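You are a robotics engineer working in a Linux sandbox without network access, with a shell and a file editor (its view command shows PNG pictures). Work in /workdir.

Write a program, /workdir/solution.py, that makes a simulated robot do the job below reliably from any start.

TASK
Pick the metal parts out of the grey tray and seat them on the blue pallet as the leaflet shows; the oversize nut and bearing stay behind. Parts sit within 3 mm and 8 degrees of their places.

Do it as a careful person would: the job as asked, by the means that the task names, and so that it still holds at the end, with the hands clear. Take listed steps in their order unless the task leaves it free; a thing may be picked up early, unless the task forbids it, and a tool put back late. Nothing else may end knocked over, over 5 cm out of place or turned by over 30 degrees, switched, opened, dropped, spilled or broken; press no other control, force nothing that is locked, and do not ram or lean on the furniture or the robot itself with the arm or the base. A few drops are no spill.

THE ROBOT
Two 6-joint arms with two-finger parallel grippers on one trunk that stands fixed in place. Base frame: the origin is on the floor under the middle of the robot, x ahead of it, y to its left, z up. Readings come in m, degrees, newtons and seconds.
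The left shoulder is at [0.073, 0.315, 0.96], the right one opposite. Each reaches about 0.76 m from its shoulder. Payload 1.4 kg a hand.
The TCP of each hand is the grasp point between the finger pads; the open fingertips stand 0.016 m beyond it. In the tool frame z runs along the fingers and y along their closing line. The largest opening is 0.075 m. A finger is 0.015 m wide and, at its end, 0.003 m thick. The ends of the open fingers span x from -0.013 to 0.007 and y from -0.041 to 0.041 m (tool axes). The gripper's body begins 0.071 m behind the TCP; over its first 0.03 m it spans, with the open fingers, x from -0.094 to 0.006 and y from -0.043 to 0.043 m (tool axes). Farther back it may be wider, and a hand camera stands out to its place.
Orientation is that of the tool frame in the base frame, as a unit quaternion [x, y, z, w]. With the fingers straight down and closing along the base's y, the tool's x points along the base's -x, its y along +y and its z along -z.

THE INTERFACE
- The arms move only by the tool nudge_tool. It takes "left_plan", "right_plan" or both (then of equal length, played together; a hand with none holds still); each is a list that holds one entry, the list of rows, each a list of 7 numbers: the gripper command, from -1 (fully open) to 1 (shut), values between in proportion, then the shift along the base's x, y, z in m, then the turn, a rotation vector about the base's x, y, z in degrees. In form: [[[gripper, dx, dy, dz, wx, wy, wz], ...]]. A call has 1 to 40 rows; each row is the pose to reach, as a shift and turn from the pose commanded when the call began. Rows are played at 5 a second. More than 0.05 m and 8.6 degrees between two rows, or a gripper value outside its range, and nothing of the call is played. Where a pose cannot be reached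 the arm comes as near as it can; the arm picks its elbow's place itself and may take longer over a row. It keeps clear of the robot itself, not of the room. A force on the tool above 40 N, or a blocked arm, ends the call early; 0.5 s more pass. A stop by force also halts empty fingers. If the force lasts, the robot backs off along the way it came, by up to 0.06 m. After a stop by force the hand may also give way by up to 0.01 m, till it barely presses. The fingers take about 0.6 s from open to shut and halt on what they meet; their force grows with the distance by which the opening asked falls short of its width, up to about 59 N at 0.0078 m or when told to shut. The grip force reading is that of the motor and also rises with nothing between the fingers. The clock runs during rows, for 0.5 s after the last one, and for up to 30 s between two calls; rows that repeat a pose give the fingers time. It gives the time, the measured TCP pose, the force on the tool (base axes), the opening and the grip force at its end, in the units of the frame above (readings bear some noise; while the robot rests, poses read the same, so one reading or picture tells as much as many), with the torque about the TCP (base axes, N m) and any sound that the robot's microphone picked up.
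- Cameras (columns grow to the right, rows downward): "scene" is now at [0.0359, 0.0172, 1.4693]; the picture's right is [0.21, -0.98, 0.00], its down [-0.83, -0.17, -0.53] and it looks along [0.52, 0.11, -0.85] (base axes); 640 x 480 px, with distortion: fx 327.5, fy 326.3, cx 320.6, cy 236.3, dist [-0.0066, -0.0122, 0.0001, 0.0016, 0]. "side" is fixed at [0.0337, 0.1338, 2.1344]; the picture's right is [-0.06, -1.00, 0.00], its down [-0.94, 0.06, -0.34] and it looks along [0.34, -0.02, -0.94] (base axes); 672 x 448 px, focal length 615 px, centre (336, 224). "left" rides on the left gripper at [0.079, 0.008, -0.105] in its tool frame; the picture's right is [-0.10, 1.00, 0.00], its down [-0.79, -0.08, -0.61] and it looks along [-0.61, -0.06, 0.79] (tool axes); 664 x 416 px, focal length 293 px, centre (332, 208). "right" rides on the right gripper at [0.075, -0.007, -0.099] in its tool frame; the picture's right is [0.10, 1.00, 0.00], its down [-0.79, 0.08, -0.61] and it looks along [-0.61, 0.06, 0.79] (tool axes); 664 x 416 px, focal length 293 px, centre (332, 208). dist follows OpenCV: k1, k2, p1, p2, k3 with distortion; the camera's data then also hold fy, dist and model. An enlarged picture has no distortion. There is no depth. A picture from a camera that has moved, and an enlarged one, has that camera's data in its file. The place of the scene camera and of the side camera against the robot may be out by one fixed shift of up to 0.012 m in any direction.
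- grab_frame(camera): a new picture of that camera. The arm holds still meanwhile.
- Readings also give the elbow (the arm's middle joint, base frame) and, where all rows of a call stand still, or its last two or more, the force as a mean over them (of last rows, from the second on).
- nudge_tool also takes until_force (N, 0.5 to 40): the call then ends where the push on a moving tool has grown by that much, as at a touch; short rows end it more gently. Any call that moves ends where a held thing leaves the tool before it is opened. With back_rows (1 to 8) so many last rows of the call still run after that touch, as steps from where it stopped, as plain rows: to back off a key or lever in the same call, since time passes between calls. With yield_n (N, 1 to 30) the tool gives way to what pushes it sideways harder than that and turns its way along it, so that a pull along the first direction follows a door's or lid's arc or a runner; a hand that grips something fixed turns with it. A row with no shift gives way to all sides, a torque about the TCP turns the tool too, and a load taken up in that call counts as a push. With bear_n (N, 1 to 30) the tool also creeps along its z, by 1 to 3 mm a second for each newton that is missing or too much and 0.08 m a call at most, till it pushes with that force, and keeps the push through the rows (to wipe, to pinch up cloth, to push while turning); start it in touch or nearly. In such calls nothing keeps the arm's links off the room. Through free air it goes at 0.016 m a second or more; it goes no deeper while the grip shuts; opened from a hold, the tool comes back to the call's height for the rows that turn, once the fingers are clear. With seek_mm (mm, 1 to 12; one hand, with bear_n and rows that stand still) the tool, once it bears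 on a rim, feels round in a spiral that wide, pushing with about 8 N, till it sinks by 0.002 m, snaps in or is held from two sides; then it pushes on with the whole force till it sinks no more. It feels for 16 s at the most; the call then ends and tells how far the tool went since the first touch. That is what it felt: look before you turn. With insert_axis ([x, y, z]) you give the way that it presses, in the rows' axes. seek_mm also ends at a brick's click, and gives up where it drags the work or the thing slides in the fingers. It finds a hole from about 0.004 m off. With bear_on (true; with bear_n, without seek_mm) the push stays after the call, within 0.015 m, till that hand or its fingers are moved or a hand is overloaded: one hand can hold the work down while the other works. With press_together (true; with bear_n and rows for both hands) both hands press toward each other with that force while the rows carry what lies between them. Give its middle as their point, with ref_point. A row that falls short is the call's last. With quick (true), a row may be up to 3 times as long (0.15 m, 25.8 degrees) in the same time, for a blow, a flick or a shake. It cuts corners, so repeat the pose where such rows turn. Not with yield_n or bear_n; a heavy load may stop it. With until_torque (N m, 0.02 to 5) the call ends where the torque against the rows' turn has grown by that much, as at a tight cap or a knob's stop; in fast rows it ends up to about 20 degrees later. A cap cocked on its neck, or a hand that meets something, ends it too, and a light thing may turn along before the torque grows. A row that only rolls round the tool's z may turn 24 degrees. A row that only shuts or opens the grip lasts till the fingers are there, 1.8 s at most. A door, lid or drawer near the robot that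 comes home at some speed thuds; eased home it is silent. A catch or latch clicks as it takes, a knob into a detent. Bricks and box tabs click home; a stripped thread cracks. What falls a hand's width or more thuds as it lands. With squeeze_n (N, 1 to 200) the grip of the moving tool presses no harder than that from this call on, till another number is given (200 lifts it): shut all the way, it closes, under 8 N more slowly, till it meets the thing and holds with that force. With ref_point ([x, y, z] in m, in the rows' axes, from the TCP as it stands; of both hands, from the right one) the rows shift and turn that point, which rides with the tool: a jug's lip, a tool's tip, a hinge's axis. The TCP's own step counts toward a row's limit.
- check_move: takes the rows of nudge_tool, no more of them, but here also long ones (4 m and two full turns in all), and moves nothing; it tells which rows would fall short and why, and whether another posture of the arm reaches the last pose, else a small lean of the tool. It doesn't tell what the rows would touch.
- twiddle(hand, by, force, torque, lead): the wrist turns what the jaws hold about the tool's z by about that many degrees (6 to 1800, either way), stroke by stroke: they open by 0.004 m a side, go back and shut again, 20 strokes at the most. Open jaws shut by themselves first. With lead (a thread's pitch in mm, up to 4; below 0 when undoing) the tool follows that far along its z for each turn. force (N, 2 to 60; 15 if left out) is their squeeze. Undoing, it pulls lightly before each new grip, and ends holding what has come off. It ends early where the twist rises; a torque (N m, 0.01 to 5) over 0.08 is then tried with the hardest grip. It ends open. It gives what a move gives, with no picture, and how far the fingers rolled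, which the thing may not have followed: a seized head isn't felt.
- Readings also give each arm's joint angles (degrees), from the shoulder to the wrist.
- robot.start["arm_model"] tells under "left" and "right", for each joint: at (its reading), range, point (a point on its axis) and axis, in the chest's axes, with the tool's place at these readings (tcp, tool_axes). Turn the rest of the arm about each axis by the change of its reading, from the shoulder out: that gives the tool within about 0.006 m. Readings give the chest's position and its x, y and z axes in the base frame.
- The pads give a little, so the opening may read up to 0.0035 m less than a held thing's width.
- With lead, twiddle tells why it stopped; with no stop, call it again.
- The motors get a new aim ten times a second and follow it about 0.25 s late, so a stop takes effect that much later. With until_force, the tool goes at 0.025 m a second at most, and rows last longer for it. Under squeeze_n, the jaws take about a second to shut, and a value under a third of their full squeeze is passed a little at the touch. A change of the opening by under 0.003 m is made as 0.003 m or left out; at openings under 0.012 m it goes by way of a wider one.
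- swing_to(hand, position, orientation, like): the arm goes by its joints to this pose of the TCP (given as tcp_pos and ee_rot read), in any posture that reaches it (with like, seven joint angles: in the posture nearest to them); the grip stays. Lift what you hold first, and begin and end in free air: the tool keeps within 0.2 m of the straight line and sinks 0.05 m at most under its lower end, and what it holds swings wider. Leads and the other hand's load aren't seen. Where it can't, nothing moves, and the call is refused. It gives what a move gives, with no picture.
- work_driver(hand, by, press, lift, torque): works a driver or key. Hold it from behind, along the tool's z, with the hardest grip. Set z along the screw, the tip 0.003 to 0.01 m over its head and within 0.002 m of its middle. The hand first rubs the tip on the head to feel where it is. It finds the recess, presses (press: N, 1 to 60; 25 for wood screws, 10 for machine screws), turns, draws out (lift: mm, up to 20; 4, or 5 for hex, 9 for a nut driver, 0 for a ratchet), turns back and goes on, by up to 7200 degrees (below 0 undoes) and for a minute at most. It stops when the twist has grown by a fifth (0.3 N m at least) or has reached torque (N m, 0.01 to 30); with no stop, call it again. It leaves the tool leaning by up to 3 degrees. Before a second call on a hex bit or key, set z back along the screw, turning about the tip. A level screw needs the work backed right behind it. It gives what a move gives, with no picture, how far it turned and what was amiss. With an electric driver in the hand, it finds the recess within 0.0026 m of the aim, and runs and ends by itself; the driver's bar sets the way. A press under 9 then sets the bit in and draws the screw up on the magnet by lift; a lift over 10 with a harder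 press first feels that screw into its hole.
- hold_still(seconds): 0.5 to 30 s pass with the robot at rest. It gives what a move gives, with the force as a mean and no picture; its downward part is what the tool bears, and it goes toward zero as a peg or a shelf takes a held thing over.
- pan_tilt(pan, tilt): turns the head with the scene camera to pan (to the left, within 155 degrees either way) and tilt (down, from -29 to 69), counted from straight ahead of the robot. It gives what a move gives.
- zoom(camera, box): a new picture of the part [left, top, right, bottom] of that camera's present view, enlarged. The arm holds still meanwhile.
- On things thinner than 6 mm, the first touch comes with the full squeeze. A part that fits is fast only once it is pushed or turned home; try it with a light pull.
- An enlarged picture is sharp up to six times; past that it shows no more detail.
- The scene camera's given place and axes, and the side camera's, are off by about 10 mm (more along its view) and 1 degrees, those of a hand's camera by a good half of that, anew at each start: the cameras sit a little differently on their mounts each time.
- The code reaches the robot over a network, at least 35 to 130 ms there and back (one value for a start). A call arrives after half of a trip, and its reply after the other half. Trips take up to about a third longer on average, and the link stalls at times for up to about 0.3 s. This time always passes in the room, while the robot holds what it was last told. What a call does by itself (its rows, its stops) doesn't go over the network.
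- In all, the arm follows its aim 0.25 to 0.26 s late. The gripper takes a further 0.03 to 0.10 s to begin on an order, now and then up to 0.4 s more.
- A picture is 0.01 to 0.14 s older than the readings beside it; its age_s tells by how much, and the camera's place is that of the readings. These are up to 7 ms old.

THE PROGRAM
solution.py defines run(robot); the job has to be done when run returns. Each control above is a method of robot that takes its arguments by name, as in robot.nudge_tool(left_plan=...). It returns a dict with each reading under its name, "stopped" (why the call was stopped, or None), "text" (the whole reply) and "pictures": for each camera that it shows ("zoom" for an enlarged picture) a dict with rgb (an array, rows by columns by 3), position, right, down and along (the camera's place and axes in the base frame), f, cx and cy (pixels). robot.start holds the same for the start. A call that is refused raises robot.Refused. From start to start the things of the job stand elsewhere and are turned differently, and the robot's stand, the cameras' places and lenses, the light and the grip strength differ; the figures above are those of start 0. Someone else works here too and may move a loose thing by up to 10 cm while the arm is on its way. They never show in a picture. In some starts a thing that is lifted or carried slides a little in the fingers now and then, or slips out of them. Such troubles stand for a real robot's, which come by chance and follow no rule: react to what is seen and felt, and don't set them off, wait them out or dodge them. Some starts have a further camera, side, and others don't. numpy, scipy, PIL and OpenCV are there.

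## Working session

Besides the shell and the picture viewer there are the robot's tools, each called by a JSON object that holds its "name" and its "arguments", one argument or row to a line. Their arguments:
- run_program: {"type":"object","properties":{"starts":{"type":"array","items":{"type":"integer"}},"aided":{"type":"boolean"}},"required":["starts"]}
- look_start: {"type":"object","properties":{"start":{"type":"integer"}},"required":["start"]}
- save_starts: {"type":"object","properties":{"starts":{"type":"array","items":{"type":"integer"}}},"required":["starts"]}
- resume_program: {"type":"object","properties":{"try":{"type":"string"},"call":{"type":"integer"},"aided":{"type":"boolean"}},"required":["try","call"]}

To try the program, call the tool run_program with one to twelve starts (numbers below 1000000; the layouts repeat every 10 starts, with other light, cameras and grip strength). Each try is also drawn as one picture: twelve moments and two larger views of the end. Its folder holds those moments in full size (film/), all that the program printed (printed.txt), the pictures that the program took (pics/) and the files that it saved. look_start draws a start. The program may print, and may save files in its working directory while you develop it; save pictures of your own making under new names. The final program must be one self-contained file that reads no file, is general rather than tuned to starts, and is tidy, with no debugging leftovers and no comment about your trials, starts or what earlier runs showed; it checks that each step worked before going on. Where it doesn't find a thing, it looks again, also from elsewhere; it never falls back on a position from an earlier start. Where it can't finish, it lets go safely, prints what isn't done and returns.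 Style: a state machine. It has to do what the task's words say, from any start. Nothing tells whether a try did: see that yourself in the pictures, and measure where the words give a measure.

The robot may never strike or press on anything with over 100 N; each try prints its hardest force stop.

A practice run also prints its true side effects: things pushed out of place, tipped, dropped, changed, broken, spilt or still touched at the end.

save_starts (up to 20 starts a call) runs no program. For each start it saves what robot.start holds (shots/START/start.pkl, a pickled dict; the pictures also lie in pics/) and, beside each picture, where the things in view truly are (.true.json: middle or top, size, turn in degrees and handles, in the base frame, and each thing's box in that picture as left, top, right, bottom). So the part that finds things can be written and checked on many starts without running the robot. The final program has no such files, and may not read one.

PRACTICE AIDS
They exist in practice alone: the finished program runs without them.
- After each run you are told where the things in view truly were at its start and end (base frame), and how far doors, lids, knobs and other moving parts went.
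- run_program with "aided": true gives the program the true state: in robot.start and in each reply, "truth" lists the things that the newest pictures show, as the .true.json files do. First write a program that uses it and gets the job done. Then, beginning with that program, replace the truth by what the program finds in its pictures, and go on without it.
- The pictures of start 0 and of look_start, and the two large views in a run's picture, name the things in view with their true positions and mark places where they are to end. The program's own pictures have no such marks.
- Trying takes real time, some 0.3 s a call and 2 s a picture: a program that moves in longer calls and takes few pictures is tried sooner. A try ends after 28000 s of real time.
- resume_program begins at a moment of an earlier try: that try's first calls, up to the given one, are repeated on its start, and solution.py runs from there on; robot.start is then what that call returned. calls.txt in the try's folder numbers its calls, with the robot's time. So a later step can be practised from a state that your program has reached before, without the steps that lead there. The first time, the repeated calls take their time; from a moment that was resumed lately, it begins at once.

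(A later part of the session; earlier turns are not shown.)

```bash
cd /workdir/dev; cat find.py
```

```text
# ---------------------------------------------------------------- finding things in pictures

def disc(radius):
    return cv2.getStructuringElement(cv2.MORPH_ELLIPSE, (2 * int(round(radius)) + 1,) * 2)


def opened(mask, radius):
    return cv2.morphologyEx(mask.astype(np.uint8), cv2.MORPH_OPEN, disc(radius)).astype(bool)


def colours(view):
    return cv2.GaussianBlur(view.rgb, (0, 0), 1).transpose(2, 0, 1)


def tint(view):
    """Each pixel's colour, whatever its brightness: the logarithms of red and green over blue."""
    light = np.log(view.smooth(1.0) + 0.004)
    return light[..., :2] - light[..., 2:]


def blue_mask(view):
    red, green, blue = colours(view)
    return (blue - red > np.maximum(0.42 * blue, 0.15)) & (blue > green)


def warm_mask(view):
    """Bronze, brass and the red seal."""
    red, _, blue = colours(view)
    return (red - blue > 0.6 * red) & (red > 0.15)


def wood_mask(view, wood):
    """The pixels that have the table's colour, lit or in shade."""
    red, green = (tint(view) - np.log(wood[:2] / wood[2])).transpose(2, 0, 1)
    return (np.abs(red) < 0.45) & (np.abs(green - 0.55 * red) < 0.16) & (view.smooth(1.0)[..., 0] > 0.25 * wood[0])


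def patches(mask, scale, least=70e-6):
    """The mask's patches of at least that area (square metres), largest first; scale is in pixels per metre."""
    mask = cv2.morphologyEx(opened(mask, 1.1 * MM * scale).astype(np.uint8), cv2.MORPH_CLOSE, disc(3 * MM * scale))
    _, labels, stats, _ = cv2.connectedComponentsWithStats(mask)
    areas = stats[1:, cv2.CC_STAT_AREA]
    return [labels == label + 1 for label in np.argsort(-areas) if areas[label] > least * scale ** 2]


def footprint(view, patch, height):
    """The middle, the long side and the heading of a patch that lies at this height."""
    flat = view.on_plane(np.argwhere(patch)[:, ::-1], height)[:, :2]
    middle, sides, angle = cv2.minAreaRect(flat.astype(np.float32))
    return np.array([*middle, height]), sorted(sides), (angle + (90 if sides[1] > sides[0] else 0)) * DEG


def pallet_guesses(view, height=None):
    """Rough poses of the pallet, from the largest blue patches; without a height, their size tells how far off they are."""
    eye = view.frame[:3, 3]
    for patch in patches(blue_mask(view), 1 / MM)[:3]:
        middle, sides, yaw = footprint(view, patch, eye[2] - 1)
        drop = (Pallet.LENGTH + Pallet.WIDTH + 0.012) / sum(sides) if height is None else eye[2] - height
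        yield pose(rot(yaw * Z), eye + drop * (middle - eye))


def tray_guesses(view, height, wood):
    """Rough poses of the tray: a bright rim with dark inside it and the table round it."""
    cell, xs, ys = 6 * MM, np.arange(0.0, 1.1, 6 * MM), np.arange(-0.9, 0.9, 6 * MM)
    pixels = view.pixels(grid(xs, ys, [height])).reshape(len(xs), len(ys), 2).astype(np.float32)
    bright = np.log(view.sample(pixels, 1.0).mean(-1) + 0.01)
    table = cv2.remap(wood_mask(view, wood).astype(np.float32), pixels[..., 0], pixels[..., 1], cv2.INTER_NEAREST)
    found = []
    for yaw in np.arange(-90, 90, 3) * DEG:
        local = np.abs(grid(span(0.3, cell), span(0.3, cell), [0]) @ rot(yaw * Z))[:, :2]
        beyond = (local - np.array(Tray.OUTER) / 2).max(1).reshape(len(span(0.3, cell)), -1)
        rim, inside, round_it = (band / band.sum() for band in (
            (beyond > -0.014) & (beyond < 0), (beyond > -0.04) & (beyond < -0.016), (beyond > 0.003) & (beyond < 0.03)))
        score = cv2.filter2D(bright, -1, rim - inside) + cv2.filter2D(table, -1, round_it - rim - inside)
        row, column = np.unravel_index(score.argmax(), score.shape)
        found.append((score.max(), pose(rot(yaw * Z), [xs[row], ys[column], height])))
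    scores, frames = (np.array(column) for column in zip(*found))
    yield from distinct(frames, scores, 3, 0.03, 0.2)


def fit_large(thing, view, starts, covariance):
    """The best fit of the pallet or the tray from these rough poses."""
    fits = [fit_edges(thing, view, start, covariance, [9, 6, 4, 3, 2, 1.5, 1, 0.8]) for start in starts]
    return max(fits, key=lambda fit: fit.count, default=Fit(thing.frame))


class Group:
    """Several things as one model, in the frame of the first."""

    def __init__(self, things):
        self.frame = things[0].frame
        self.members = [(thing, inv(self.frame) @ thing.frame) for thing in things]

    def edges(self, eye):
        edges = Edges()
        for thing, frame in self.members:
            own, axes = thing.edges(apply(inv(frame), eye)), frame[:3, :3].T
            edges.add(apply(frame, own.points), own.along @ axes, own.out @ axes, own.look, own.seen, own.weight)
        return edges.done()


def sight(group, view, reach):
    """Fits a group in the picture of a camera that may be turned by reach (degrees) and be shifted a little."""
    eye, axes = view.frame[:3, 3], view.frame[:3, :3]
    turns = axes @ rot(grid(span(reach, 1), span(reach, 1), span(reach / 2, 4)) * DEG) @ axes.T
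    nearer = np.outer(span(reach * 4 * MM, 0.018), unit(group.frame[:3, 3] - eye))
    frames = (pose(turns, eye + nearer[:, None]) @ pose(shift=-eye) @ group.frame).reshape(-1, 4, 4)
    starts = [group.frame, *distinct(frames, rank(group, view, frames, 3 * MM), 3, 0.015, 0.1)]
    return fit_large(group, view, starts, spread(Z, 0.03, 0.03, 0.1, 0.1))


def fit_gleam(part, view, reach, turn):
    """Fits round steel that lies on its side. Its outline mirrors the ground, so the band along its top has to tell."""
    light = view.smooth(1.0) + 0.004
    near = view.silhouette(part.middle + circle(0.045, 8)[0])
    if not near.any():
        return Fit(part.frame)
    change = np.log(light / np.median(light[near], 0))
    odd = np.clip(np.maximum(np.abs(change[..., 2] - change[..., 0]) / 0.7, change.mean(-1) / 1.4), 0, 1)
    fit = Fit(part.frame)
    for reach, step, turns in ((reach, 1.5 * MM, span(turn, 5 * DEG)), (1.5 * MM, 0.3 * MM, span(4 * DEG, DEG))):
        blurred = cv2.GaussianBlur(odd, (0, 0), max(0.5, (step / 2 + 0.3 * MM) * view.scale(part.middle)))
        start = fit.frame
        centre = apply(start, part.kind.middle)
        shifts = pose(shift=grid(span(reach, step), span(reach, step), [0]) + centre)
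        for angle in turns:
            frames = shifts @ pose(rot(angle * Z)) @ pose(shift=-centre) @ start
            frame, means = frames[len(frames) // 2], []
            for points in part.kind.shape.gleam(apply(inv(frame), view.frame[:3, 3]), part.up):
                pixels = view.pixels(apply(frames, points[~view.hides(apply(frame, points))])).astype(np.float32)
                means.append(cv2.remap(blurred, pixels, None, cv2.INTER_LINEAR).sum(1) / len(points) if pixels.size else 0)
            scores = np.broadcast_to(means[0] - means[1], len(frames))
            if scores.max() > fit.share:
                fit = Fit(frames[scores.argmax()], scores.max())
    return fit


def refit(part, view, reach, turn=0.0, sink=0.7 * MM, tip=0.01):
    """The best fit of a part within a reach (m) and a turn of its supposed pose."""
    if isinstance(part.kind.shape, Turned) and part.kind.hue is None and abs(part.up[2]) < 0.9:
        return fit_gleam(part, view, reach, turn)
    turns = span(turn, 10 * DEG) if part.kind.sides or part.up[2] < 0.9 else [0.0]
    covariance = spread(part.up, 5 * MM, sink, 0.3, tip)
    fits = [fit_edges(part, view, start, covariance, [2.5, 1.5, 1])
            for start in search(part, view, part.frame, part.middle, reach, 2 * MM, turns, 2)]
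    return max(fits, key=lambda fit: fit.count, default=Fit(part.frame))


def colour_match(kind, view, mask):
    """How well the colour under a mask suits a kind, from 0 to 1."""
    warm = warm_mask(view) & mask
    if warm.sum() < 0.15 * mask.sum():
        return 1.0 if kind.hue is None else 0.3
    red, green, _ = colours(view)
    return 0.3 + 0.7 * math.exp(-((np.median(green[warm] / red[warm]) - (kind.hue or 2)) / 0.2) ** 2)


def identify(view, patch, ground, kinds):
    """The part that explains a patch of the picture best, or None."""
    middle, sides, heading = footprint(view, patch, ground.height + 10 * MM)
    light = np.sqrt(view.smooth(1.0).max(-1)) * patch
    best, best_score = None, 0.25
    for kind in kinds:
        size, match = max(2 * kind.shape.radius, kind.shape.height), colour_match(kind, view, patch)
        if not 0.6 * size < sides[1] < size + 0.04 or match < 0.4:
            continue
        for up in kind.rests:
            for yaw in (heading, heading + math.pi) if abs(up[2]) < 0.9 else (heading,):
                part = Part(kind, kind.resting(up, yaw, middle - 10 * MM * Z), ground)
                fit = refit(part, view, 10 * MM, 10 * DEG if size > 0.05 else 30 * DEG if up[2] > 0.9 else 90 * DEG)
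                part.frame = fit.frame
                cover = part.cover(view, 0.5 * MM)
                explained, filled = light[cover].sum() / light.sum(), patch[cover].sum() / max(cover.sum(), 1)
                score = match * fit.share * explained ** 2 * min(1, 2 * filled)
                if DEBUG: note('identify', kind.name, view, part, fit, np.array([match, explained, filled, score]))
                if score > best_score:
                    best, best_score = part, score
    return best


class Ground:
    """A level face that parts can rest on; things(view) masks what on it is not the face itself."""

    def __init__(self, name, things):
        self.name, self.things, self.height = name, things, None


class Scene:
    """What is known of the table and the things on it, in the head camera's levelled frame."""

    def __init__(self, head):
        self.head, self.pallet, self.tray = head, Pallet(), Tray()
        self.foam, self.deck, self.table = (Ground("tray", self.on_foam), Ground("pallet", self.on_deck),
                                            Ground("table", self.on_table))
        self.parts, self.lumps = [], []
        self.wood = self.outline = self.bare = self.tall = self.held = None

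    def survey(self, hands, held=None):
        """Looks at everything anew; hands are the outlines of the parked grippers. Tells whether it found enough."""
        whole, self.held = self.head.look(), held
        if self.wood is None and not self.find_level(whole):
            return False
        if not (self.locate(self.pallet, pallet_guesses(whole, self.deck.height))
                and self.locate(self.tray, tray_guesses(whole, self.table.height + Tray.HEIGHT, self.wood))):
            return False
        for seat in self.pallet.seats:
            seat.filled = seat.filled and (self.sits(seat, self.pallet.view) or self.sits(seat))
        self.map_table(whole, hands)
        self.find_parts()
        return True

    def find_level(self, whole):
        """Levels the head camera by the tray's rim, and learns the table's height and colour."""
        for pallet in pallet_guesses(whole):
            box = apply(pallet, self.pallet.box)
            wood = np.median(whole.smooth(1.0)[whole.silhouette(box, 0.04) & ~whole.silhouette(box, 0.01)], 0) + 0.004
            for guess in tray_guesses(whole, pallet[2, 3] - Pallet.HEIGHT + Tray.HEIGHT, wood):
                view = self.head.look(apply(guess, self.tray.box * [1.1, 1.1, 1]))
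                fit = fit_large(self.tray, view, [guess], spread(Z, 0.03, 0.03, 0.1, 0.1))
                if fit.share > 0.8:
                    self.wood, self.tray.frame = wood, self.head.level(fit.frame)
                    self.table.height = self.tray.frame[2, 3] - Tray.HEIGHT
                    self.foam.height, self.deck.height = self.tray.frame[2, 3] - Tray.DEPTH, self.table.height + Pallet.HEIGHT
                    return True
        return False

    def locate(self, thing, guesses):
        """Finds the pallet or the tray: where it was, or else near one of the guesses."""
        for guess in itertools.chain([] if thing.frame is None else [thing.frame], guesses):
            thing.view = self.head.look(apply(guess, thing.box * [1.1, 1.1, 1]))
            starts = [guess] if guess is thing.frame else [guess, guess @ pose(rot(math.pi * Z))]
            fit = fit_large(thing, thing.view, starts, spread(Z, 0.03, 0.02 * MM, 0.1, 0.0002))
            if DEBUG: note('locate', type(thing).__name__, thing.view, thing, fit)
            if fit.share > 0.65:
                thing.frame = raised(levelled(fit.frame), guess[2, 3] - fit.frame[2, 3])
                return True
        return False

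    def sits(self, seat, view=None):
        """Whether a picture, or else a close-up, shows the seat's part in its place."""
        part = self.pallet.part_in(seat)
        view = view or self.head.closeup(part.middle)
        fit = fit_edges(part, view, part.frame, spread(Z, 2 * MM, 1 * MM, 0.1, 0.1), [2.5, 1.5, 1])
        top = apply(fit.frame, 2 * part.kind.middle) - apply(part.frame, 2 * part.kind.middle)
        turn = length(step_between(part.frame, fit.frame)[3:])
        if DEBUG: note('sits', seat.kind.name, view, part, fit, top * 1e3, turn / DEG)
        return fit.share > 0.45 and length(top) < 2.5 * MM and turn < 6 * DEG

    def fixtures(self, view, margin):
        """A mask of the tray and of the pallet with all that can stand on it."""
        pallet = self.pallet.box + np.outer(self.pallet.box[:, 2] == 0, 0.015 * Z)
        return np.any([view.silhouette(apply(self.tray.frame, self.tray.box), margin),
                       view.silhouette(apply(self.pallet.frame, pallet), margin),
                       *(part.cover(view, margin) for part in self.pallet.seated())], 0)

    def map_table(self, whole, hands):
        """Finds the table's outline, its bare places, and what stands tall on it."""
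        fixtures = self.fixtures(whole, 6 * MM)
        wood = wood_mask(whole, self.wood)
        top = patches(opened(wood, 2) | fixtures, 1 / MM)[0]
        self.outline = whole.on_plane(cv2.convexHull(np.argwhere(top & wood)[:, ::-1])[:, 0], self.table.height)
        other = whole.silhouette(self.outline) & ~top & ~np.any([whole.silhouette(hand, 0.04) for hand in hands], 0)
        self.bare, self.tall = top & wood & ~fixtures, opened(other, 0.04 * whole.scale(self.pallet.frame[:3, 3]))
        self.tall = cv2.dilate(self.tall.astype(np.uint8), disc(12)).astype(bool) & other

    def on_foam(self, view):
        region = view.silhouette(self.tray.outline(Tray.FOAM, Tray.DEPTH, -3 * MM))
        region &= view.silhouette(self.tray.outline(Tray.INNER, 0, -2 * MM))
        light = view.smooth(1.5).max(-1)
        return region & ((light > 2.6 * np.median(light[region]) + 0.004) | warm_mask(view)) if region.any() else region

    def on_deck(self, view):
        region = view.silhouette(apply(self.pallet.frame, self.pallet.box * [0.98, 0.97, 0]))
        for hull in self.pallet.features():
            region &= ~view.silhouette(hull, 1.5 * MM)
        return region & ~blue_mask(view)

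    def on_table(self, view):
        region = view.silhouette(self.outline - 0.015 * unit(self.outline - self.outline.mean(0))) & ~self.fixtures(view, 3 * MM)
        return region & ~wood_mask(view, self.wood)

    def missing(self):
        """The kinds of which fewer parts are known than the kit has."""
        known = [part.kind for part in self.parts + self.pallet.seated() + [self.held] if part]
        return [kind for kind in KINDS.values() if known.count(kind) < kind.count]

    def still_there(self, part):
        views = {self.foam: self.tray.view, self.deck: self.pallet.view}
        view = views.get(part.ground) or self.head.closeup(part.middle)
        fit = refit(part, view, 8 * MM, 10 * DEG)
        part.frame = fit.frame
        cover = part.cover(view)
        things = part.ground.things(view) & cover
        if DEBUG: note('still', part.kind.name, view, part, fit, things.sum() / cover.sum())
        return fit.share > 0.4 and things.sum() > 0.2 * cover.sum() and colour_match(part.kind, view, things) > 0.4

    def find_parts(self):
        self.parts, self.lumps = [part for part in self.parts if self.still_there(part)], []
        for ground, view in ((self.foam, self.tray.view), (self.deck, self.pallet.view), (self.table, self.head.whole)):
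            if self.missing():
                self.sweep(ground, view)

    def strays(self, ground, view, place):
        """The patches on a ground that no known part explains."""
        mask = ground.things(view)
        for part in self.parts:
            mask &= ~part.cover(view, 2.5 * MM)
        return patches(mask, view.scale(place))

    def sweep(self, ground, view):
        """Takes a close look at each stray patch on a ground."""
        for patch in self.strays(ground, view, self.tray.frame[:3, 3]):
            middle, sides, _ = footprint(view, patch, ground.height + 10 * MM)
            if sides[1] > 0.12 or sides[0] < 6 * MM or any(length(part.middle - middle) < 0.02 for part in self.parts):
                continue
            close = self.head.closeup(middle)
            near = close.silhouette(middle + circle(sides[1] / 2, 8)[0])
            sharp = max(self.strays(ground, close, middle), key=lambda mask: (mask & near).sum(), default=~near)
            part = identify(close, sharp, ground, self.missing()) if (sharp & near).any() else None
            (self.parts if part else self.lumps).append(part or (middle, sides[1] / 2))
```

```bash
cd /workdir/dev; cat plan.py
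```

```text
# ---------------------------------------------------------------- room for the hands

def hand_points(arm, opening):
    """Points on the fingers, the gripper's body and the camera, in the tool's frame."""
    points = []
    for z in np.array([16, 10, 3, -5, -13, -21, -30, -40, -54]) * MM:
        xs = np.linspace(finger_back(z), 0.007, int((0.007 - finger_back(z)) / 0.011) + 2)
        points.append(grid(xs, np.outer([-1, 1], opening / 2 + np.array([0, finger_thickness(z)])).ravel(), [z]))
    body = grid(np.linspace(-0.094, 0.006, 8), np.linspace(-0.052, 0.052, 8), [-0.065])
    wall = body[(np.abs(body[:, 0] + 0.044) > 0.049) | (np.abs(body[:, 1]) > 0.051)]
    lens = arm.mount[:3, 3]
    points += [body, *(wall - back * Z for back in (0.03, 0.065, 0.11)),
               apply(arm.mount, grid(*[[-0.014, 0, 0.014]] * 2, [0.002, -0.026])),
               np.linspace(lens, [0, lens[1], -0.12], 6)[1:]]
    return np.vstack(points)


class Relief:
    """The heights of all that stands on the table, widened by several margins."""

    CELL, CORNER, SHAPE = 2 * MM, np.array([0.0, -0.8]), (450, 800)
    MARGINS = np.array([2, 4, 6, 10, 14, 24, 44]) * MM

    def __init__(self, scene, without=()):
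        table, pallet, tray, whole = scene.table.height, scene.pallet, scene.tray, scene.head.whole
        self.places = grid(*(np.arange(count) for count in self.SHAPE)).reshape(*self.SHAPE, 2) * self.CELL + self.CORNER
        pixels = whole.pixels(np.dstack([self.places, np.full(self.SHAPE, table)])).astype(np.float32)
        self.bare, tall = (cv2.remap(mask.astype(np.uint8), pixels, None, cv2.INTER_NEAREST) for mask in (scene.bare, scene.tall))
        self.heights = (table + 0.3 * tall).astype(np.float32)
        self.paint(tray.outline(Tray.OUTER), tray.frame[2, 3])
        self.paint(tray.outline(Tray.FOAM), scene.foam.height, 1)
        self.paint(apply(pallet.frame, pallet.box), scene.deck.height)
        for seat in pallet.seats:
            if seat.pin and seat not in without:
                self.paint(apply(pallet.frame, seat.middle + circle(seat.pin[0], 12)[0]), scene.deck.height + seat.pin[1])
        for middle, radius in scene.lumps:
            self.paint(middle + circle(radius, 12)[0], middle[2] + 0.02)
        for part in scene.parts + pallet.seated():
            if part not in without:
                for piece in sorted(apply(part.frame, np.array(part.kind.shape.pieces)), key=lambda p: p[:, 2].max()):
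                    self.paint(piece, piece[:, 2].max())
        self.widened = np.dstack([cv2.dilate(self.heights, disc(margin / self.CELL)) for margin in self.MARGINS])

    def paint(self, points, height, bare=0):
        outline = cv2.convexHull(np.round((points[:, :2] - self.CORNER)[:, ::-1] / self.CELL * 8).astype(np.int32))
        cv2.fillConvexPoly(self.heights, outline, float(height), cv2.LINE_8, 3)
        cv2.fillConvexPoly(self.bare, outline, bare, cv2.LINE_8, 3)

    def cells(self, places):
        cells = np.clip((places[..., :2] - self.CORNER) / self.CELL + 0.5, 0, np.array(self.SHAPE) - 1).astype(int)
        return cells[..., 0], cells[..., 1]

    def clearance(self, tools, points, landing=False):
        """The margin that points of the tool keep in each pose; when landing, the fingertips need it only sideways."""
        places = apply(tools.astype(np.float32), points)
        above = np.clip((0.01 - points[:, 2:]) / 0.03, 0 if landing else 1, 1) * self.MARGINS
        clear = (self.widened[self.cells(places)] + above.astype(np.float32) < places[..., 2:]).all(-2)
        return np.r_[0, self.MARGINS][clear.sum(-1)]


def perch(arm, q, height):
    """Readings that raise the tool from these to a height: nearly straight up if the arm can, else by its shoulder."""
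    tool = arm.tool(q)
    inward = unit((shoulder(arm.hand) - tool[:3, 3]) * [1, 1, 0])
    tools = pose(shift=np.outer([0, 0.01, 0.02, 0.035, 0.05], inward)) @ raised(tool, max(0, height - tool[2, 3]))
    leaning_back = q - np.outer(np.arange(60) * DEG, [0, 1, 0, 0, 0, 0])
    lifted = leaning_back[np.argmax(arm.tool(leaning_back)[:, 2, 3] >= height)]
    return next((straight for straight in arm.solve(tools) if not np.isnan(straight[0])), lifted)


def route(arm, relief, goal, points, wanted=14 * MM):
    """The stops of the lowest way to these readings that keeps the tool's points clear, or None."""
    lowest = arm.tool(np.array([arm.q, goal]))[:, 2, 3].min()
    best, best_cost = None, 50.0
    for rise in (0, 0.02, 0.04, 0.07, 0.1, 0.14, 0.18, 0.24):
        stops = [arm.q, *(perch(arm, end, lowest + rise) for end in (arm.q, goal) if rise), goal]
        way = np.concatenate([np.linspace(a, b, int(np.abs(b - a).max() / 0.03) + 2) for a, b in zip(stops, stops[1:])])
        tools = arm.tool(way)
        places = apply(tools, points[[0, -1]])
        away = np.minimum(length((places - places[0])[..., :2]).max(1), length((places - places[-1])[..., :2]).max(1))
        need = np.minimum(wanted, 0.5 * away)
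        room = relief.clearance(tools, points)
        cost = rise + 100 * np.maximum(1 - (room + 1e-4) / (need + 1e-4), 0).max() ** 2
        if cost < best_cost:
            best, best_cost = stops[1:], cost
    return best


def viewpoints(arm, relief, thing, count):
    """Readings, as unlike each other as they can be, from which the hand's camera sees the middle of a thing."""
    dice = np.random.default_rng(0)
    heading = math.atan2(*(thing.frame[:3, 3] - shoulder(arm.hand))[1::-1])
    yaw, pitch, roll, far, across, below = dice.uniform([-1.9, -0.3, -0.5, 0.2, -0.35, -0.5], [1.9, 0.3, 0.5, 0.4, 0.35, -0.1],
                                                        (1500, 6)).T
    turn = about(Z, heading) @ about(-Y, pitch + 0.2) @ about(X, roll) @ about(Z, yaw) @ DOWN @ arm.mount[:3, :3]
    sight = (turn @ unit(np.c_[across, below, 1 + 0 * far])[..., None])[..., 0]
    tools = pose(turn, thing.frame[:3, 3] - far[:, None] * sight) @ inv(arm.mount)
    qs = arm.solve(tools, 0.08)
    fine = ~np.isnan(qs[:, 0]) & (sight[:, 2] < -0.6) & (tools[:, 2, 3] < thing.frame[2, 3] + 0.25)
    fine &= (qs[:, 0] > -0.7) & (tools[:, 1, 3] * SIDE[arm.hand] < 0.1)
    qs, tools = qs[fine], tools[fine]
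    room = relief.clearance(raised(tools, -0.03), hand_points(arm, FULL_OPENING))
    qs, tools = qs[room > 0.04], tools[room > 0.04]
    chosen = [np.argmin(np.abs(qs[:, 5]) + np.abs(qs[:, 4] - math.pi / 2) - 5 * tools[:, 2, 3])] if len(qs) else []
    while 0 < len(chosen) < count:
        chosen.append(length((qs[:, None] - qs[chosen]) * [1.5, 1.5, 1.5, 1, 1, 0.5]).min(1).argmax())
    return list(qs[chosen])


# ---------------------------------------------------------------- choosing grips and places

PAD = np.array([-0.0005, 0.0, 0.011])
GAP, LIFT = 6 * MM, 0.026
RELAY, DEAD_END = 3.0, 40.0


class Grip:
    """The tool's pose in a part's frame, the width between the pads, and a cost for being less sure than the best."""

    def __init__(self, frame, width, cost=0.0):
        self.frame, self.width, self.cost = frame, width, cost
        self.opening = min(width + 2 * GAP, FULL_OPENING)


def grips(kind):
    """The ways to take a part: the pads on its axis, the tool pitched about their closing line."""
    pitches = [0, 12, 22, 32] + ([40, 45, 50, 55, 65, 78, 90, 102, 115] if kind.name == "screw" else [])
    ends = np.array([[0.007, 0, TIP[2]], [finger_back(TIP[2]), 0, TIP[2]]]) - PAD
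    for rank_, (turn, width, tip_height) in enumerate(kind.holds):
        for pitch in sorted({side * value for value in pitches for side in (-1, 1)}):
            axes = tool_turn(0, pitch * DEG)
            tips, side = ends @ axes.T, np.sign(pitch)
            back = max(0, (side * tips[:, 0]).max() + 2 * MM - width * MM / 2) if abs(pitch) > 35 else 0
            pad = np.array([-side * back, 0, tip_height * MM - tips[:, 2].min()])
            yield Grip(pose(rot(turn * DEG * Z)) @ pose(axes, pad - axes @ PAD), width * MM,
                       3.0 * rank_ + 2.0 * (-48 < pitch < -35))


class Move:
    """An arm's pose for taking a part or for putting it down, with the part's pose and the cost of all that follows."""

    def __init__(self, cost=math.inf, arm=None, grip=None, frame=None, seat=None):
        self.cost, self.arm, self.grip, self.frame, self.seat = cost, arm, grip, frame, seat


class Planner:
    """Finds the easiest way to bring one part to its seat: at once, or by way of a bare place that both arms reach."""

    def __init__(self, arms, scene, part, seat, dice=None):
        self.arms, self.scene, self.part, self.seat, self.dice = arms, scene, part, seat, dice
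        self.relief = Relief(scene, (part, seat))
        self.grips = list(grips(part.kind))

    def efforts(self, arm, grip, frames):
        """For each pose of the part, the least effort of holding it there, and the look-alike pose that it takes."""
        turns = self.part.kind.turns
        rises = (frames[:, 2, :3] @ (turns @ grip.frame)[:, :3, :3]).transpose(1, 0, 2)
        index = np.nonzero((rises[..., 2] < -0.5) & (np.abs(rises[..., 1]) < 0.13))
        tools = frames[index[0]] @ (turns @ grip.frame)[index[1]]
        q = np.stack([arm.solve(tools, 0.04), arm.solve(raised(tools, LIFT), 0.015)])
        fine = ~np.isnan(q).any((0, 2))
        index, q, tools = tuple(column[fine] for column in index), q[1, fine], tools[fine]
        room = self.relief.clearance(tools, hand_points(arm, grip.opening), landing=True)
        strain = ((q[:, 4] - math.pi / 2) / 1.2) ** 2 + (q[:, 5] / 2.4) ** 4 + 3 * np.maximum(0.8 - q[:, 2], 0)
        costs = np.full(rises.shape[:2], math.inf)
        costs[index] = (np.where(room > 0, np.interp(room / MM, [2, 4, 6, 10, 14], [10, 3, 1.2, 0.3, 0]), math.inf)
                        + strain + 6 * (1 + tools[:, 2, 2]))
        if self.dice:
            costs += self.dice.uniform(0, 1.5) + self.dice.uniform(0, 1.0, costs.shape)
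        return costs.min(1), frames @ turns[costs.argmin(1)]

    def seating(self, arm, grip):
        costs, frames = self.efforts(arm, grip, raised(self.scene.pallet.frame @ self.seat.frame, [2 * MM]))
        return Move(costs[0], arm, grip, raised(frames[0], -2 * MM), self.seat)

    def bare_poses(self, up):
        """Poses of the part, resting this way round, well inside the bare places that the arms reach."""
        kind, relief = self.part.kind, self.relief
        free = cv2.erode(relief.bare, disc(0.02 / relief.CELL)).astype(bool) & (relief.widened[..., 4] < relief.heights + MM)
        places = np.dstack([relief.places, relief.heights])[::12, ::12][free[::12, ::12]]
        reaches = np.array([length(places[:, :2] - shoulder(arm.hand)[:2]) for arm in self.arms])
        places = places[(reaches.min(0) < 0.55) & (reaches.max(0) < 0.8)]
        yaws = np.arange(0, 360 if abs(up[2]) < 0.9 else 360 / (kind.sides or 24), 20 if abs(up[2]) < 0.9 else 15) * DEG
        frames = kind.resting(up, yaws, places[:, None]).reshape(-1, 4, 4)
        return frames[free[relief.cells(apply(frames, kind.shape.hull[::3]))].all(1)]

    def spots(self):
        """Poses of the part on bare places, and the cost of bringing it from each to its seat."""
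        frames = self.bare_poses(self.part.kind.rests[0])
        holds = list(itertools.product(self.arms, self.grips))
        efforts = np.array([self.efforts(arm, grip, frames)[0] + grip.cost for arm, grip in holds])
        held = np.array([self.seating(arm, grip).cost for arm, grip in holds])
        for _ in range(3):
            lying = (efforts + held[:, None]).min(0) + RELAY
            held = np.minimum(held, (efforts + lying).min(1, initial=math.inf))
        return frames, np.minimum(lying, DEAD_END)

    def placing(self, arm, grip, to_seat=True):
        """Where the part goes next when this arm holds it so."""
        direct = self.seating(arm, grip) if to_seat else Move()
        if direct.cost < RELAY + 1 or not len(self.spots[0]):
            return direct
        frames, onward = self.spots
        costs, frames = self.efforts(arm, grip, frames)
        best = (costs + onward).argmin()
        return min(direct, Move(costs[best] + onward[best], arm, grip, frames[best]), key=lambda move: move.cost)

    def taking(self):
        """Which arm takes the part, and how."""
        moves = []
        for arm, grip in itertools.product(self.arms, self.grips):
            costs, frames = self.efforts(arm, grip, self.part.frame[None])
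            moves.append(Move(costs[0] + grip.cost, arm, grip, frames[0]))
        best = Move()
        for move in sorted(moves, key=lambda move: move.cost):
            if move.cost < best.cost:
                move.cost += self.placing(move.arm, move.grip).cost
                best = min(best, move, key=lambda move: move.cost)
        return best
```

```bash
cd /workdir/dev; cat job.py rec.py base.py rp.py lg.sh build.sh mont.py
```

```text
# ---------------------------------------------------------------- the job

TRIES, PUSH = 8, 7 * MM


class Job:
    """The state machine: each state is a method that returns the next one, or None at the end."""

    def __init__(self, robot):
        self.link = Link(robot)
        self.arms, self.head, self.scene = self.link.arms, self.link.head, Scene(self.link.head)
        self.relief = self.planner = self.move = self.held = self.goal = None
        self.tries, self.deliveries = collections.Counter(), 0
        self.dice = np.random.default_rng(0)

    def run(self):
        state = self.prepare
        while state:
            if DEBUG: log(state.__name__)
            state = state()

    # ---- states

    def prepare(self):
        """Finds each hand's camera on its hand, and gets the arms out of the head camera's way."""
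        for arm in self.arms:
            for turn in (-25, -10, -40):
                arm.swing(np.array([turn, -5, 88, 55, 90, 0]) * DEG)
                if arm.find_fingertips():
                    break
            arm.swing(PARK)
        self.head.turn(0, 55)
        return self.survey

    def survey(self):
        for arm in self.arms:
            self.park(arm)
        if not self.scene.survey([apply(arm.tool(), hand_points(arm, arm.opening)) for arm in self.arms], self.held):
            return self.finish
        self.relief = Relief(self.scene)
        if not self.arms[0].sightings:
            return self.calibrate
        if self.held:
            self.planner = Planner(self.arms, self.scene, self.held, self.planner.seat, self.dice)
        return self.deliver if self.held else self.choose

    def calibrate(self):
        """Shows each arm the nearer of tray and pallet from several postures, to learn the arm's errors."""
        groups = [Group([self.scene.tray, *self.scene.parts]), Group([self.scene.pallet])]
        for arm in self.arms:
            group = min(groups, key=lambda group: length(group.frame[:3, 3] - shoulder(arm.hand)))
            for q in viewpoints(arm, self.relief, group, 7):
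                if self.travel(arm, q, 44 * MM):
                    view = arm.look(apply(group.frame, corners([0.18, 0.18, 0.01])))
                    fit = sight(group, view, 9 if len(arm.sightings) < 2 else 4)
                    if fit.share > 0.6:
                        arm.learn(group.frame, view, fit)
            self.park(arm)
        return self.survey

    def choose(self):
        """Takes the leaflet's first open step, and the easiest part for it."""
        seat = next((seat for seat in self.scene.pallet.seats if not seat.filled and self.tries[seat] < TRIES), None)
        if seat is None:
            return self.finish
        self.tries[seat] += 1
        parts = [part for part in self.scene.parts if part.kind is seat.kind]
        parts = [part for part in parts if part.ground is not self.scene.foam or part.handled] or parts
        planners = [Planner(self.arms, self.scene, part, seat, self.tries[seat] > 3 and self.dice) for part in parts]
        self.move, self.planner = min(((planner.taking(), planner) for planner in planners),
                                      key=lambda pair: pair[0].cost, default=(Move(), None))
        if DEBUG: log(seat.kind.name, say(self.move))
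        if self.move.cost < DEAD_END:
            return self.take
        self.tries[seat] += 2
        return self.survey

    def take(self):
        """Looks at the part from above, closes the fingers on it and lifts it."""
        arm, grip, part = self.move.arm, self.move.grip, self.planner.part
        part.frame = self.move.frame
        arm.aim_opening(grip.opening)
        if not self.hover(arm, part.frame @ grip.frame, 0.06):
            return self.survey
        view = arm.look(part.middle + corners([0.035] * 3))
        fit = refit(part, view, 12 * MM, 10 * DEG, sink=1.2 * MM)
        if DEBUG: note('take', part.kind.name, view, part, fit, (fit.frame - part.frame)[:3, 3] * 1e3)
        if fit.share < 0.4:
            return self.survey
        tool = fit.frame @ grip.frame
        if arm.alight(tool, LIFT, 2.5 * MM, 2 * MM) is None:
            return self.back_off
        shift = step_between(tool, arm.tool())[:3] * [1, 0, 1]
        arm.set_opening(0)
        if DEBUG: log('grip', round(arm.opening * 1e3, 1), 'off', step_between(tool, arm.tool())[:3] * 1e3)
        if not self.grips_well(arm, grip):
            return self.back_off
        self.scene.parts.remove(part)
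        self.held, self.move.grip = Part(part.kind, part.frame), Grip(grip.frame @ pose(shift=shift), grip.width)
        self.deliveries = 0
        arm.glide(raised(arm.tool(), LIFT))
        return self.deliver

    def deliver(self):
        """Carries the part to over its seat or, if this grip does not get it there, to over a bare place."""
        arm, grip = self.move.arm, self.move.grip
        if not self.grips_well(arm, grip):
            return self.lose
        self.deliveries += 1
        move = self.planner.placing(arm, grip, to_seat=self.deliveries <= 3)
        if DEBUG: log(say(move))
        if move.cost == math.inf or self.deliveries > 6:
            return self.set_down
        if not (self.hover(arm, move.frame @ grip.frame, 0.055 if move.seat else 0.035) and self.grips_well(arm, grip)):
            return self.deliver
        self.move = move
        return self.line_up if move.seat else self.set_down

    def lose(self):
        """The part has left the fingers."""
        if DEBUG: log('LOST', self.held.kind.name, self.move.arm.opening, self.move.arm.tool()[:3, 3] * 1e3)
        self.held = None
        return self.back_off

    def set_down(self):
        arm, grip, frame = self.move.arm, self.move.grip, self.move.frame
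        tool = frame @ grip.frame
        arm.glide(raised(tool, LIFT), raised(tool, 5 * MM))
        arm.glide(raised(tool, -4 * MM), pace=0.005)
        if DEBUG: log('down', (arm.tool() - tool)[:3, 3] * 1e3)
        ground = min((self.scene.foam, self.scene.table), key=lambda ground: abs(ground.height - frame[2, 3]))
        self.scene.parts.append(Part(self.held.kind, frame, ground))
        self.scene.parts[-1].handled = True
        return self.back_off

    def line_up(self):
        """Brings the part just over its seat, as the hand's camera sees both."""
        arm, seat, pallet = self.move.arm, self.move.seat, self.scene.pallet
        place, seen = inv(pallet.frame) @ self.move.frame, pallet.frame
        for reach in (3, 0):
            self.measure_grip()
            seen = self.sight_pallet(seen, reach)
            if not self.grips_well(arm, self.move.grip):
                return self.lose
            if seen is None or length((seen - pallet.frame)[:3, 3]) > 0.025:
                return self.survey
            self.goal = seen @ place @ self.move.grip.frame
            if reach and not arm.glide(raised(self.goal, seat.entry + 7 * MM)):
                return self.deliver
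        return self.insert

    def insert(self):
        """Lowers the part into its seat; where it stays on top, tries again a little to each side."""
        arm, seat = self.move.arm, self.move.seat
        aim = arm.alight(raised(self.goal, seat.entry + 4 * MM), 0.01, 1.2 * MM, 4 * MM)
        for shift in [] if aim is None else [0 * X, *circle(3.2 * MM, 6)[0]]:
            over = pose(shift=shift) @ aim
            pushed = raised(over, -seat.entry - 4 * MM - PUSH)
            arm.glide(*[over] * bool(shift.any()), pushed, pace=0.006)
            if DEBUG: log('in', (arm.tool() - self.goal)[:3, 3] * 1e3)
            if (arm.tool() - self.goal)[2, 3] > 1.2 * MM:
                arm.glide(*(pose(shift=side) @ pushed for side in [*circle(3 * MM, 6)[0], 0 * X]))
                if DEBUG: log('wiggled', (arm.tool() - self.goal)[:3, 3] * 1e3)
            if not self.grips_well(arm, self.move.grip):
                seat.filled = True
                return self.lose
            if (arm.tool() - self.goal)[2, 3] < max(3.2 * MM, 0.4 * seat.entry):
                arm.follow([arm.q])
                seat.filled = True
                return self.back_off
            arm.glide(raised(over, 2 * MM))
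        arm.glide(raised(self.goal, seat.entry + LIFT))
        return self.deliver

    def back_off(self):
        """Lets go and lifts the fingers clear."""
        arm = self.move.arm
        arm.set_opening(self.move.grip.opening)
        self.held = None
        arm.glide(raised(arm.tool(), LIFT))
        self.relief = Relief(self.scene)
        return self.survey

    def finish(self):
        left = [seat.kind.name for seat in self.scene.pallet.seats if not seat.filled]
        print("Not seated: " + ", ".join(left) if left else "All twelve parts are seated.")

    # ---- steps that states share

    @staticmethod
    def grips_well(arm, grip):
        return -4 * MM < arm.opening - grip.width < 2.5 * MM

    def travel(self, arm, goal, wanted=14 * MM, relief=None):
        points = hand_points(arm, max(arm.opening, arm.aimed_opening()))
        if self.held and arm is self.move.arm:
            points = np.vstack([points, apply(inv(self.move.grip.frame), self.held.kind.shape.hull[::2])])
        stops = route(arm, relief or self.relief, goal, points, wanted)
        if DEBUG and stops is None: log('NO ROUTE')
        return stops is not None and arm.swing(*stops)

    def hover(self, arm, tool, height):
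        q = arm.solve(raised(tool, LIFT), 0.0)
        return not np.isnan(q[0]) and self.travel(arm, perch(arm, q, tool[2, 3] + height), relief=self.planner.relief)

    def park(self, arm):
        if np.abs(arm.q - PARK).max() > 3 * DEG:
            self.travel(arm, PARK, 24 * MM)

    def sight_pallet(self, supposed, reach):
        """The pallet's pose as the working hand's camera sees it, or None."""
        arm, pallet = self.move.arm, self.scene.pallet
        view = arm.look()
        fingers, hull = view.hides, self.held.cover(view, 2 * MM)
        view.hides = lambda points: fingers(points) | hull[tuple(np.clip(view.pixels(points), 0, view.size - 1).astype(int).T[::-1])]
        group = Group([pallet, *pallet.seated()])
        group.frame = supposed
        fit = sight(group, view, reach) if reach else fit_edges(group, view, supposed, spread(Z, 3 * MM, 3 * MM, 0.02, 0.01), [3, 2, 1.2, 0.8])
        if DEBUG: note('pallet', '', view, group, fit, step_between(supposed, fit.frame) * np.repeat([1e3, 1 / DEG], 3))
        return fit.frame if fit.share > 0.55 else None

    def measure_grip(self):
        """Finds the held part in the hand's camera; between the pads it can only have slid, or turned about their line."""
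        arm, grip, part = self.move.arm, self.move.grip, self.held
        tool = arm.tool()
        view = arm.look(apply(tool @ inv(grip.frame), part.kind.middle) + corners([part.kind.shape.radius + 0.012] * 2 + [part.kind.shape.height / 2 + 0.01]))
        slides = grid(span(6 * MM, 1.5 * MM), [0], span(6 * MM, 1.5 * MM))
        starts = []
        for turn in span(12 * DEG, 4 * DEG):
            starts.append(tool @ pose(rot(turn * Y), PAD + slides) @ pose(shift=-PAD) @ inv(grip.frame))
        scores = np.concatenate([rank(part, view, frames, 0.8 * MM) for frames in starts])
        lever = np.zeros((6, 6))
        pad = grip.frame @ pose(shift=PAD)
        lever[:3, :3] = lever[3:, 3:] = pad[:3, :3]
        lever[:3, 3:] = np.cross(np.eye(3), pad[:3, 3]) @ pad[:3, :3]
        covariance = lever @ np.diag(np.square([2 * MM, 0.5 * MM, 2 * MM, 0.01, 0.04, 0.015])) @ lever.T
        prior = tool @ inv(grip.frame)
        fits = [fit_edges(part, view, start, covariance, [2, 1.2, 0.8, 0.6], prior)
                for start in [prior, *distinct(np.concatenate(starts), scores, 2, 3 * MM, 0.02)]]
        fit = max(fits, key=lambda fit: fit.share * (1.1 if fit is fits[0] else 1))
        if DEBUG: note('held', part.kind.name, view, part, fit, step_between(tool @ pose(shift=PAD), fit.frame @ pad) * np.repeat([1e3, 1 / DEG], 3))
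        if fit.share > 0.35:
            self.move.grip = Grip(inv(fit.frame) @ tool, grip.width)
        part.frame = tool @ inv(self.move.grip.frame)


def run(robot):
    Job(robot).run()

import pickle as _pk, time as _time, traceback as _tb, os as _os
np.set_printoptions(precision=1,suppress=True,linewidth=170)
DEBUG=True
_L=[]
def log(*a): _L.append('%d '%len(REC.log)+' '.join(str(x) for x in a))
def say(m):
    if m.cost==math.inf: return 'NONE'
    T=m.frame@m.grip.frame; q=m.arm.solve(T); G=m.grip.frame
    return '%s%.1f a%d t%d j6=%.0f w%d %s'%(m.arm.hand[0].upper(),m.cost,math.degrees(math.copysign(math.acos(min(1,-G[2,2])),-G[2,0])),math.copysign(math.degrees(math.acos(min(1,-T[2,2]))),-T[2,0]),q[5]/DEG,m.grip.width*1e3,'seat' if m.seat else '@%.2f,%.2f,%.2f'%tuple(m.frame[:3,3]))
def note(what,name,view,model,fit,*more):
    if what in('take','held','still','sits','pallet') : REC.views.append(dict(n=len(REC.log),what=what,name=name,cam=view.frame.copy(),prior=model.frame.copy(),fit=fit.frame,share=fit.share,ground=getattr(getattr(model,'ground',None),'name',None)))
    if what in('still','sits','locate','identify'):
        REC.notes.append((len(REC.log),what,name,fit.share,more))
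        if what=='identify' or fit.share>{'still':.55,'sits':.6,'locate':.8}[what] and (what!='sits' or (length(more[0])<1.5 and more[1]<3)): return
    log(' ',what,name,'%.2f'%fit.share,*[np.round(m,1) if np.ndim(m) else round(float(m),2) for m in more])
    im=(view.rgb[:,:,::-1]*255).astype('u1').copy(); E=edges_in_sight(model,view,fit.frame); U=view.pixels(apply(fit.frame,E.points)[E.seen])
    for u in U:
        if abs(u).max()<5000: cv2.circle(im,tuple(int(x) for x in u*8),6,(0,0,255),-1,cv2.LINE_AA,3)
    if what in('still','sits') and len(U): im=cv2.resize(cv2.getRectSubPix(im,(200,150),tuple(map(float,U.mean(0)))),None,fx=2,fy=2)
    cv2.imwrite('n%04d_%s_%s.jpg'%(len(REC.log),what,name.replace(' ','')),im)
class Rec:
    def __init__(s,r):
        s.r=r; s.start=r.start; s.Refused=r.Refused; s.log=[]; s.t0=_time.time(); s.notes=[]; s.views=[]
    def __getattr__(s,name):
        def f(**k):
            a=getattr(s.r,name)(**k)
            b=dict(a); b['pictures']={c:{x:y for x,y in p.items() if x!='rgb'} for c,p in a.get('pictures',{}).items()}
            s.log.append((name,k,b))
            if a.get('stopped'): log('[stopped]',a['stopped'])
            if 'sound' in a or 'thud' in a.get('text',''): log('[sound]',a.get('sound'),[l for l in a['text'].split('\n') if 'thud' in l])
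            if len(s.log)>LIMIT: raise SystemExit
            return a
        return f
    def save(s):
        _pk.dump(dict(start=s.start,log=s.log,notes=s.notes,views=s.views),open('rec.pkl','wb')); open('log.txt','w').write('\n'.join(_L)+'\n')
_run=run
LIMIT=900
def run(robot):
    global REC
    REC=Rec(robot)
    try: _run(REC)
    except SystemExit: print('LIMIT')
    finally:
        REC.save(); print('real',round(_time.time()-REC.t0),'cpu',round(_time.process_time()))
for _f in ('kin','vis','shapes','pallet','arm','find','plan'): exec(open(f'/workdir/dev/{_f}.py').read())
import pickle,json,glob,sys,time
from scipy.optimize import least_squares
np.set_printoptions(precision=2,suppress=True,linewidth=190)
from mont import mont
from PIL import Image
def loadpic(path):
    j=json.load(open(path[:-4]+'.json')); j['rgb']=np.array(Image.open(path).convert('RGB')); return j
def draw(view,frame,model,scale=1,crop=None,im=None,col=(0,0,255)):
    if im is None: im=cv2.resize((view.rgb[:,:,::-1]*255).astype('u1'),None,fx=scale,fy=scale,interpolation=cv2.INTER_CUBIC)
    E=edges_in_sight(model,view,frame); P=apply(frame,E.points)
    U=(view.pixels(P[E.seen])+.5)*scale-.5
    for u in U:
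        if abs(u).max()<5000: cv2.circle(im,tuple(int(x) for x in u*8),6,col,-1,cv2.LINE_AA,3)
    if crop and len(U): im=cv2.getRectSubPix(im,(crop,crop),tuple(map(float,(U.max(0)+U.min(0))/2)))
    return im
DEBUG=False
class Replay:
    """plays back a recorded run call by call"""
    class Refused(Exception): pass
    def __init__(s,folder):
        s.folder=folder; R=pickle.load(open(folder+'/rec.pkl','rb')); s.start,s.log,s.notes=R['start'],R['log'],R['notes']; s.i=0
        files=sorted((f for f in glob.glob(folder+'/pics/*.png') if '/000_' not in f),key=lambda f:int(f.split('/')[-1].split('_')[0]))
        s.files=dict(zip([i for i,l in enumerate(s.log) if l[2]['pictures']],files))
    def reply(s,i):
        a=dict(s.log[i][2]); a['pictures']={c:dict(p,rgb=np.array(Image.open(s.files[i]).convert('RGB'))) for c,p in a['pictures'].items()}
        return a
    def __getattr__(s,name):
        def f(**k):
            assert s.log[s.i][0]==name,(s.i+1,s.log[s.i][0],name)
            s.i+=1; return s.reply(s.i-1)
        return f
def opening(folder):
    r=Replay(folder); link=Link(r); scene=Scene(link.head)
    for arm in link.arms:
        arm.swing(np.array([-25,-5,88,55,90,0])*DEG); ok=arm.find_fingertips(); arm.swing(PARK)
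    link.head.turn(0,55)
    ok=scene.survey([apply(a.tool(),hand_points(a,a.opening)) for a in link.arms])
    return r,link,scene
def restored(s):
    """scene and calibrated arms from run 014"""
    r=Replay(f'/workdir/runs/014_start{s}'); link=Link(r); scene=Scene(link.head); n=r.notes[-1]
    _,scene.pallet.frame,scene.tray.frame,parts,scene.bare,scene.tall,C,cal=n
    link.head.whole=View(r.reply(13)['pictures']['scene']); link.head.whole.frame=C
    scene.table.height=scene.tray.frame[2,3]-.117; scene.foam.height=scene.tray.frame[2,3]-.053; scene.pallet.frame[2,3]=scene.deck.height=scene.table.height+.025
    scene.parts=[Part(KINDS[k],f,scene.foam) for k,f in parts]
    for a,(e,m) in zip(link.arms,cal): a.adopt(e); a.mount=m; a.q=PARK
    return link,scene
# replay(folder, hooks): runs the folder's own program on its recording; hooks(ns,r) may patch it
import sys,os
exec(open('/workdir/dev/base.py').read())
class Stop(BaseException): pass
def replay(folder,hooks,until=10**9):
    folder='/workdir/runs/'+folder; os.makedirs('/tmp/rp',exist_ok=True); os.chdir('/tmp/rp')
    ns={}; exec(open(folder+'/solution.py').read(),ns); r=Replay(folder)
    ns['note']=lambda *a:None; ns['log']=lambda *a:None; hooks(ns,r)
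    reply=r.reply
    def rep(i):
        if i>=until: raise Stop
        return reply(i)
    r.reply=rep; job=ns['Job'](r); ns['job']=job
    try: job.run()
    except Stop: pass
    np.set_printoptions(precision=2)
    return ns,job,r
#!/bin/bash
grep -v "locate\| survey\| choose$\| take$\| deliver$\| back_off\| insert$\| set_down$" /workdir/runs/$1/log.txt | sed 's/  */ /g; s/\[ /[/g; s/ \]/]/g' | awk '{ if ($0 ~ /[LR][0-9.]+ a-?[0-9]+ t/ || $0 ~ /NONE/) printf "\n%s", $0; else { $1=""; printf " |%s", $0 } } END {print ""}'
#!/bin/bash
cd /workdir/dev; cat kin.py vis.py shapes.py pallet.py arm.py find.py plan.py ${1:-job.py} rec.py > ../solution.py; python -m py_compile ../solution.py && wc -l ../solution.py
import sys,cv2,numpy as np
def mont(files,out,cols=3,scale=1.0,label=True):
    I=[]
    for f in files:
        im=cv2.imread(f) if isinstance(f,str) else f
        im=cv2.resize(im,None,fx=scale,fy=scale,interpolation=cv2.INTER_AREA)
        if label and isinstance(f,str): cv2.putText(im,f.split('/')[-1][:-4],(3,14),0,0.5,(0,0,255),1)
        I.append(im)
    h=max(i.shape[0] for i in I);w=max(i.shape[1] for i in I)
    I=[cv2.copyMakeBorder(i,0,h-i.shape[0],0,w-i.shape[1],0) for i in I]
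    while len(I)%cols: I.append(np.zeros_like(I[0]))
    cv2.imwrite(out,np.vstack([np.hstack(I[i:i+cols]) for i in range(0,len(I),cols)]))
if __name__=='__main__':
    mont(sys.argv[4:],sys.argv[1],int(sys.argv[2]),float(sys.argv[3]))
```

```bash
cd /workdir; ls runs/019_start21 runs/019_start21/pics; python dev/mont.py /tmp/m.png 3 0.8 $(for s in 21 26 27; do ls runs/019_start$s/pics/*.png | grep -v 000_ | sort -V | sed -n 5,7p; done)
```

```text
runs/019_start21:
calls.txt
film
film.png
log.txt
pics
printed.txt
rec.pkl
solution.py

runs/019_start21/pics:
000_left.json
000_left.png
000_right.json
000_right.png
000_scene.json
000_scene.png
000_side.json
000_side.png
003_zoom.json
003_zoom.png
006_zoom.json
006_zoom.png
011_zoom.json
011_zoom.png
013_zoom.json
013_zoom.png
017_scene.json
017_scene.png
018_zoom.json
018_zoom.png
019_zoom.json
019_zoom.png
020_zoom.json
020_zoom.png
021_zoom.json
021_zoom.png
022_zoom.json
022_zoom.png
023_zoom.json
023_zoom.png
024_zoom.json
024_zoom.png
025_zoom.json
025_zoom.png
026_zoom.json
026_zoom.png
```

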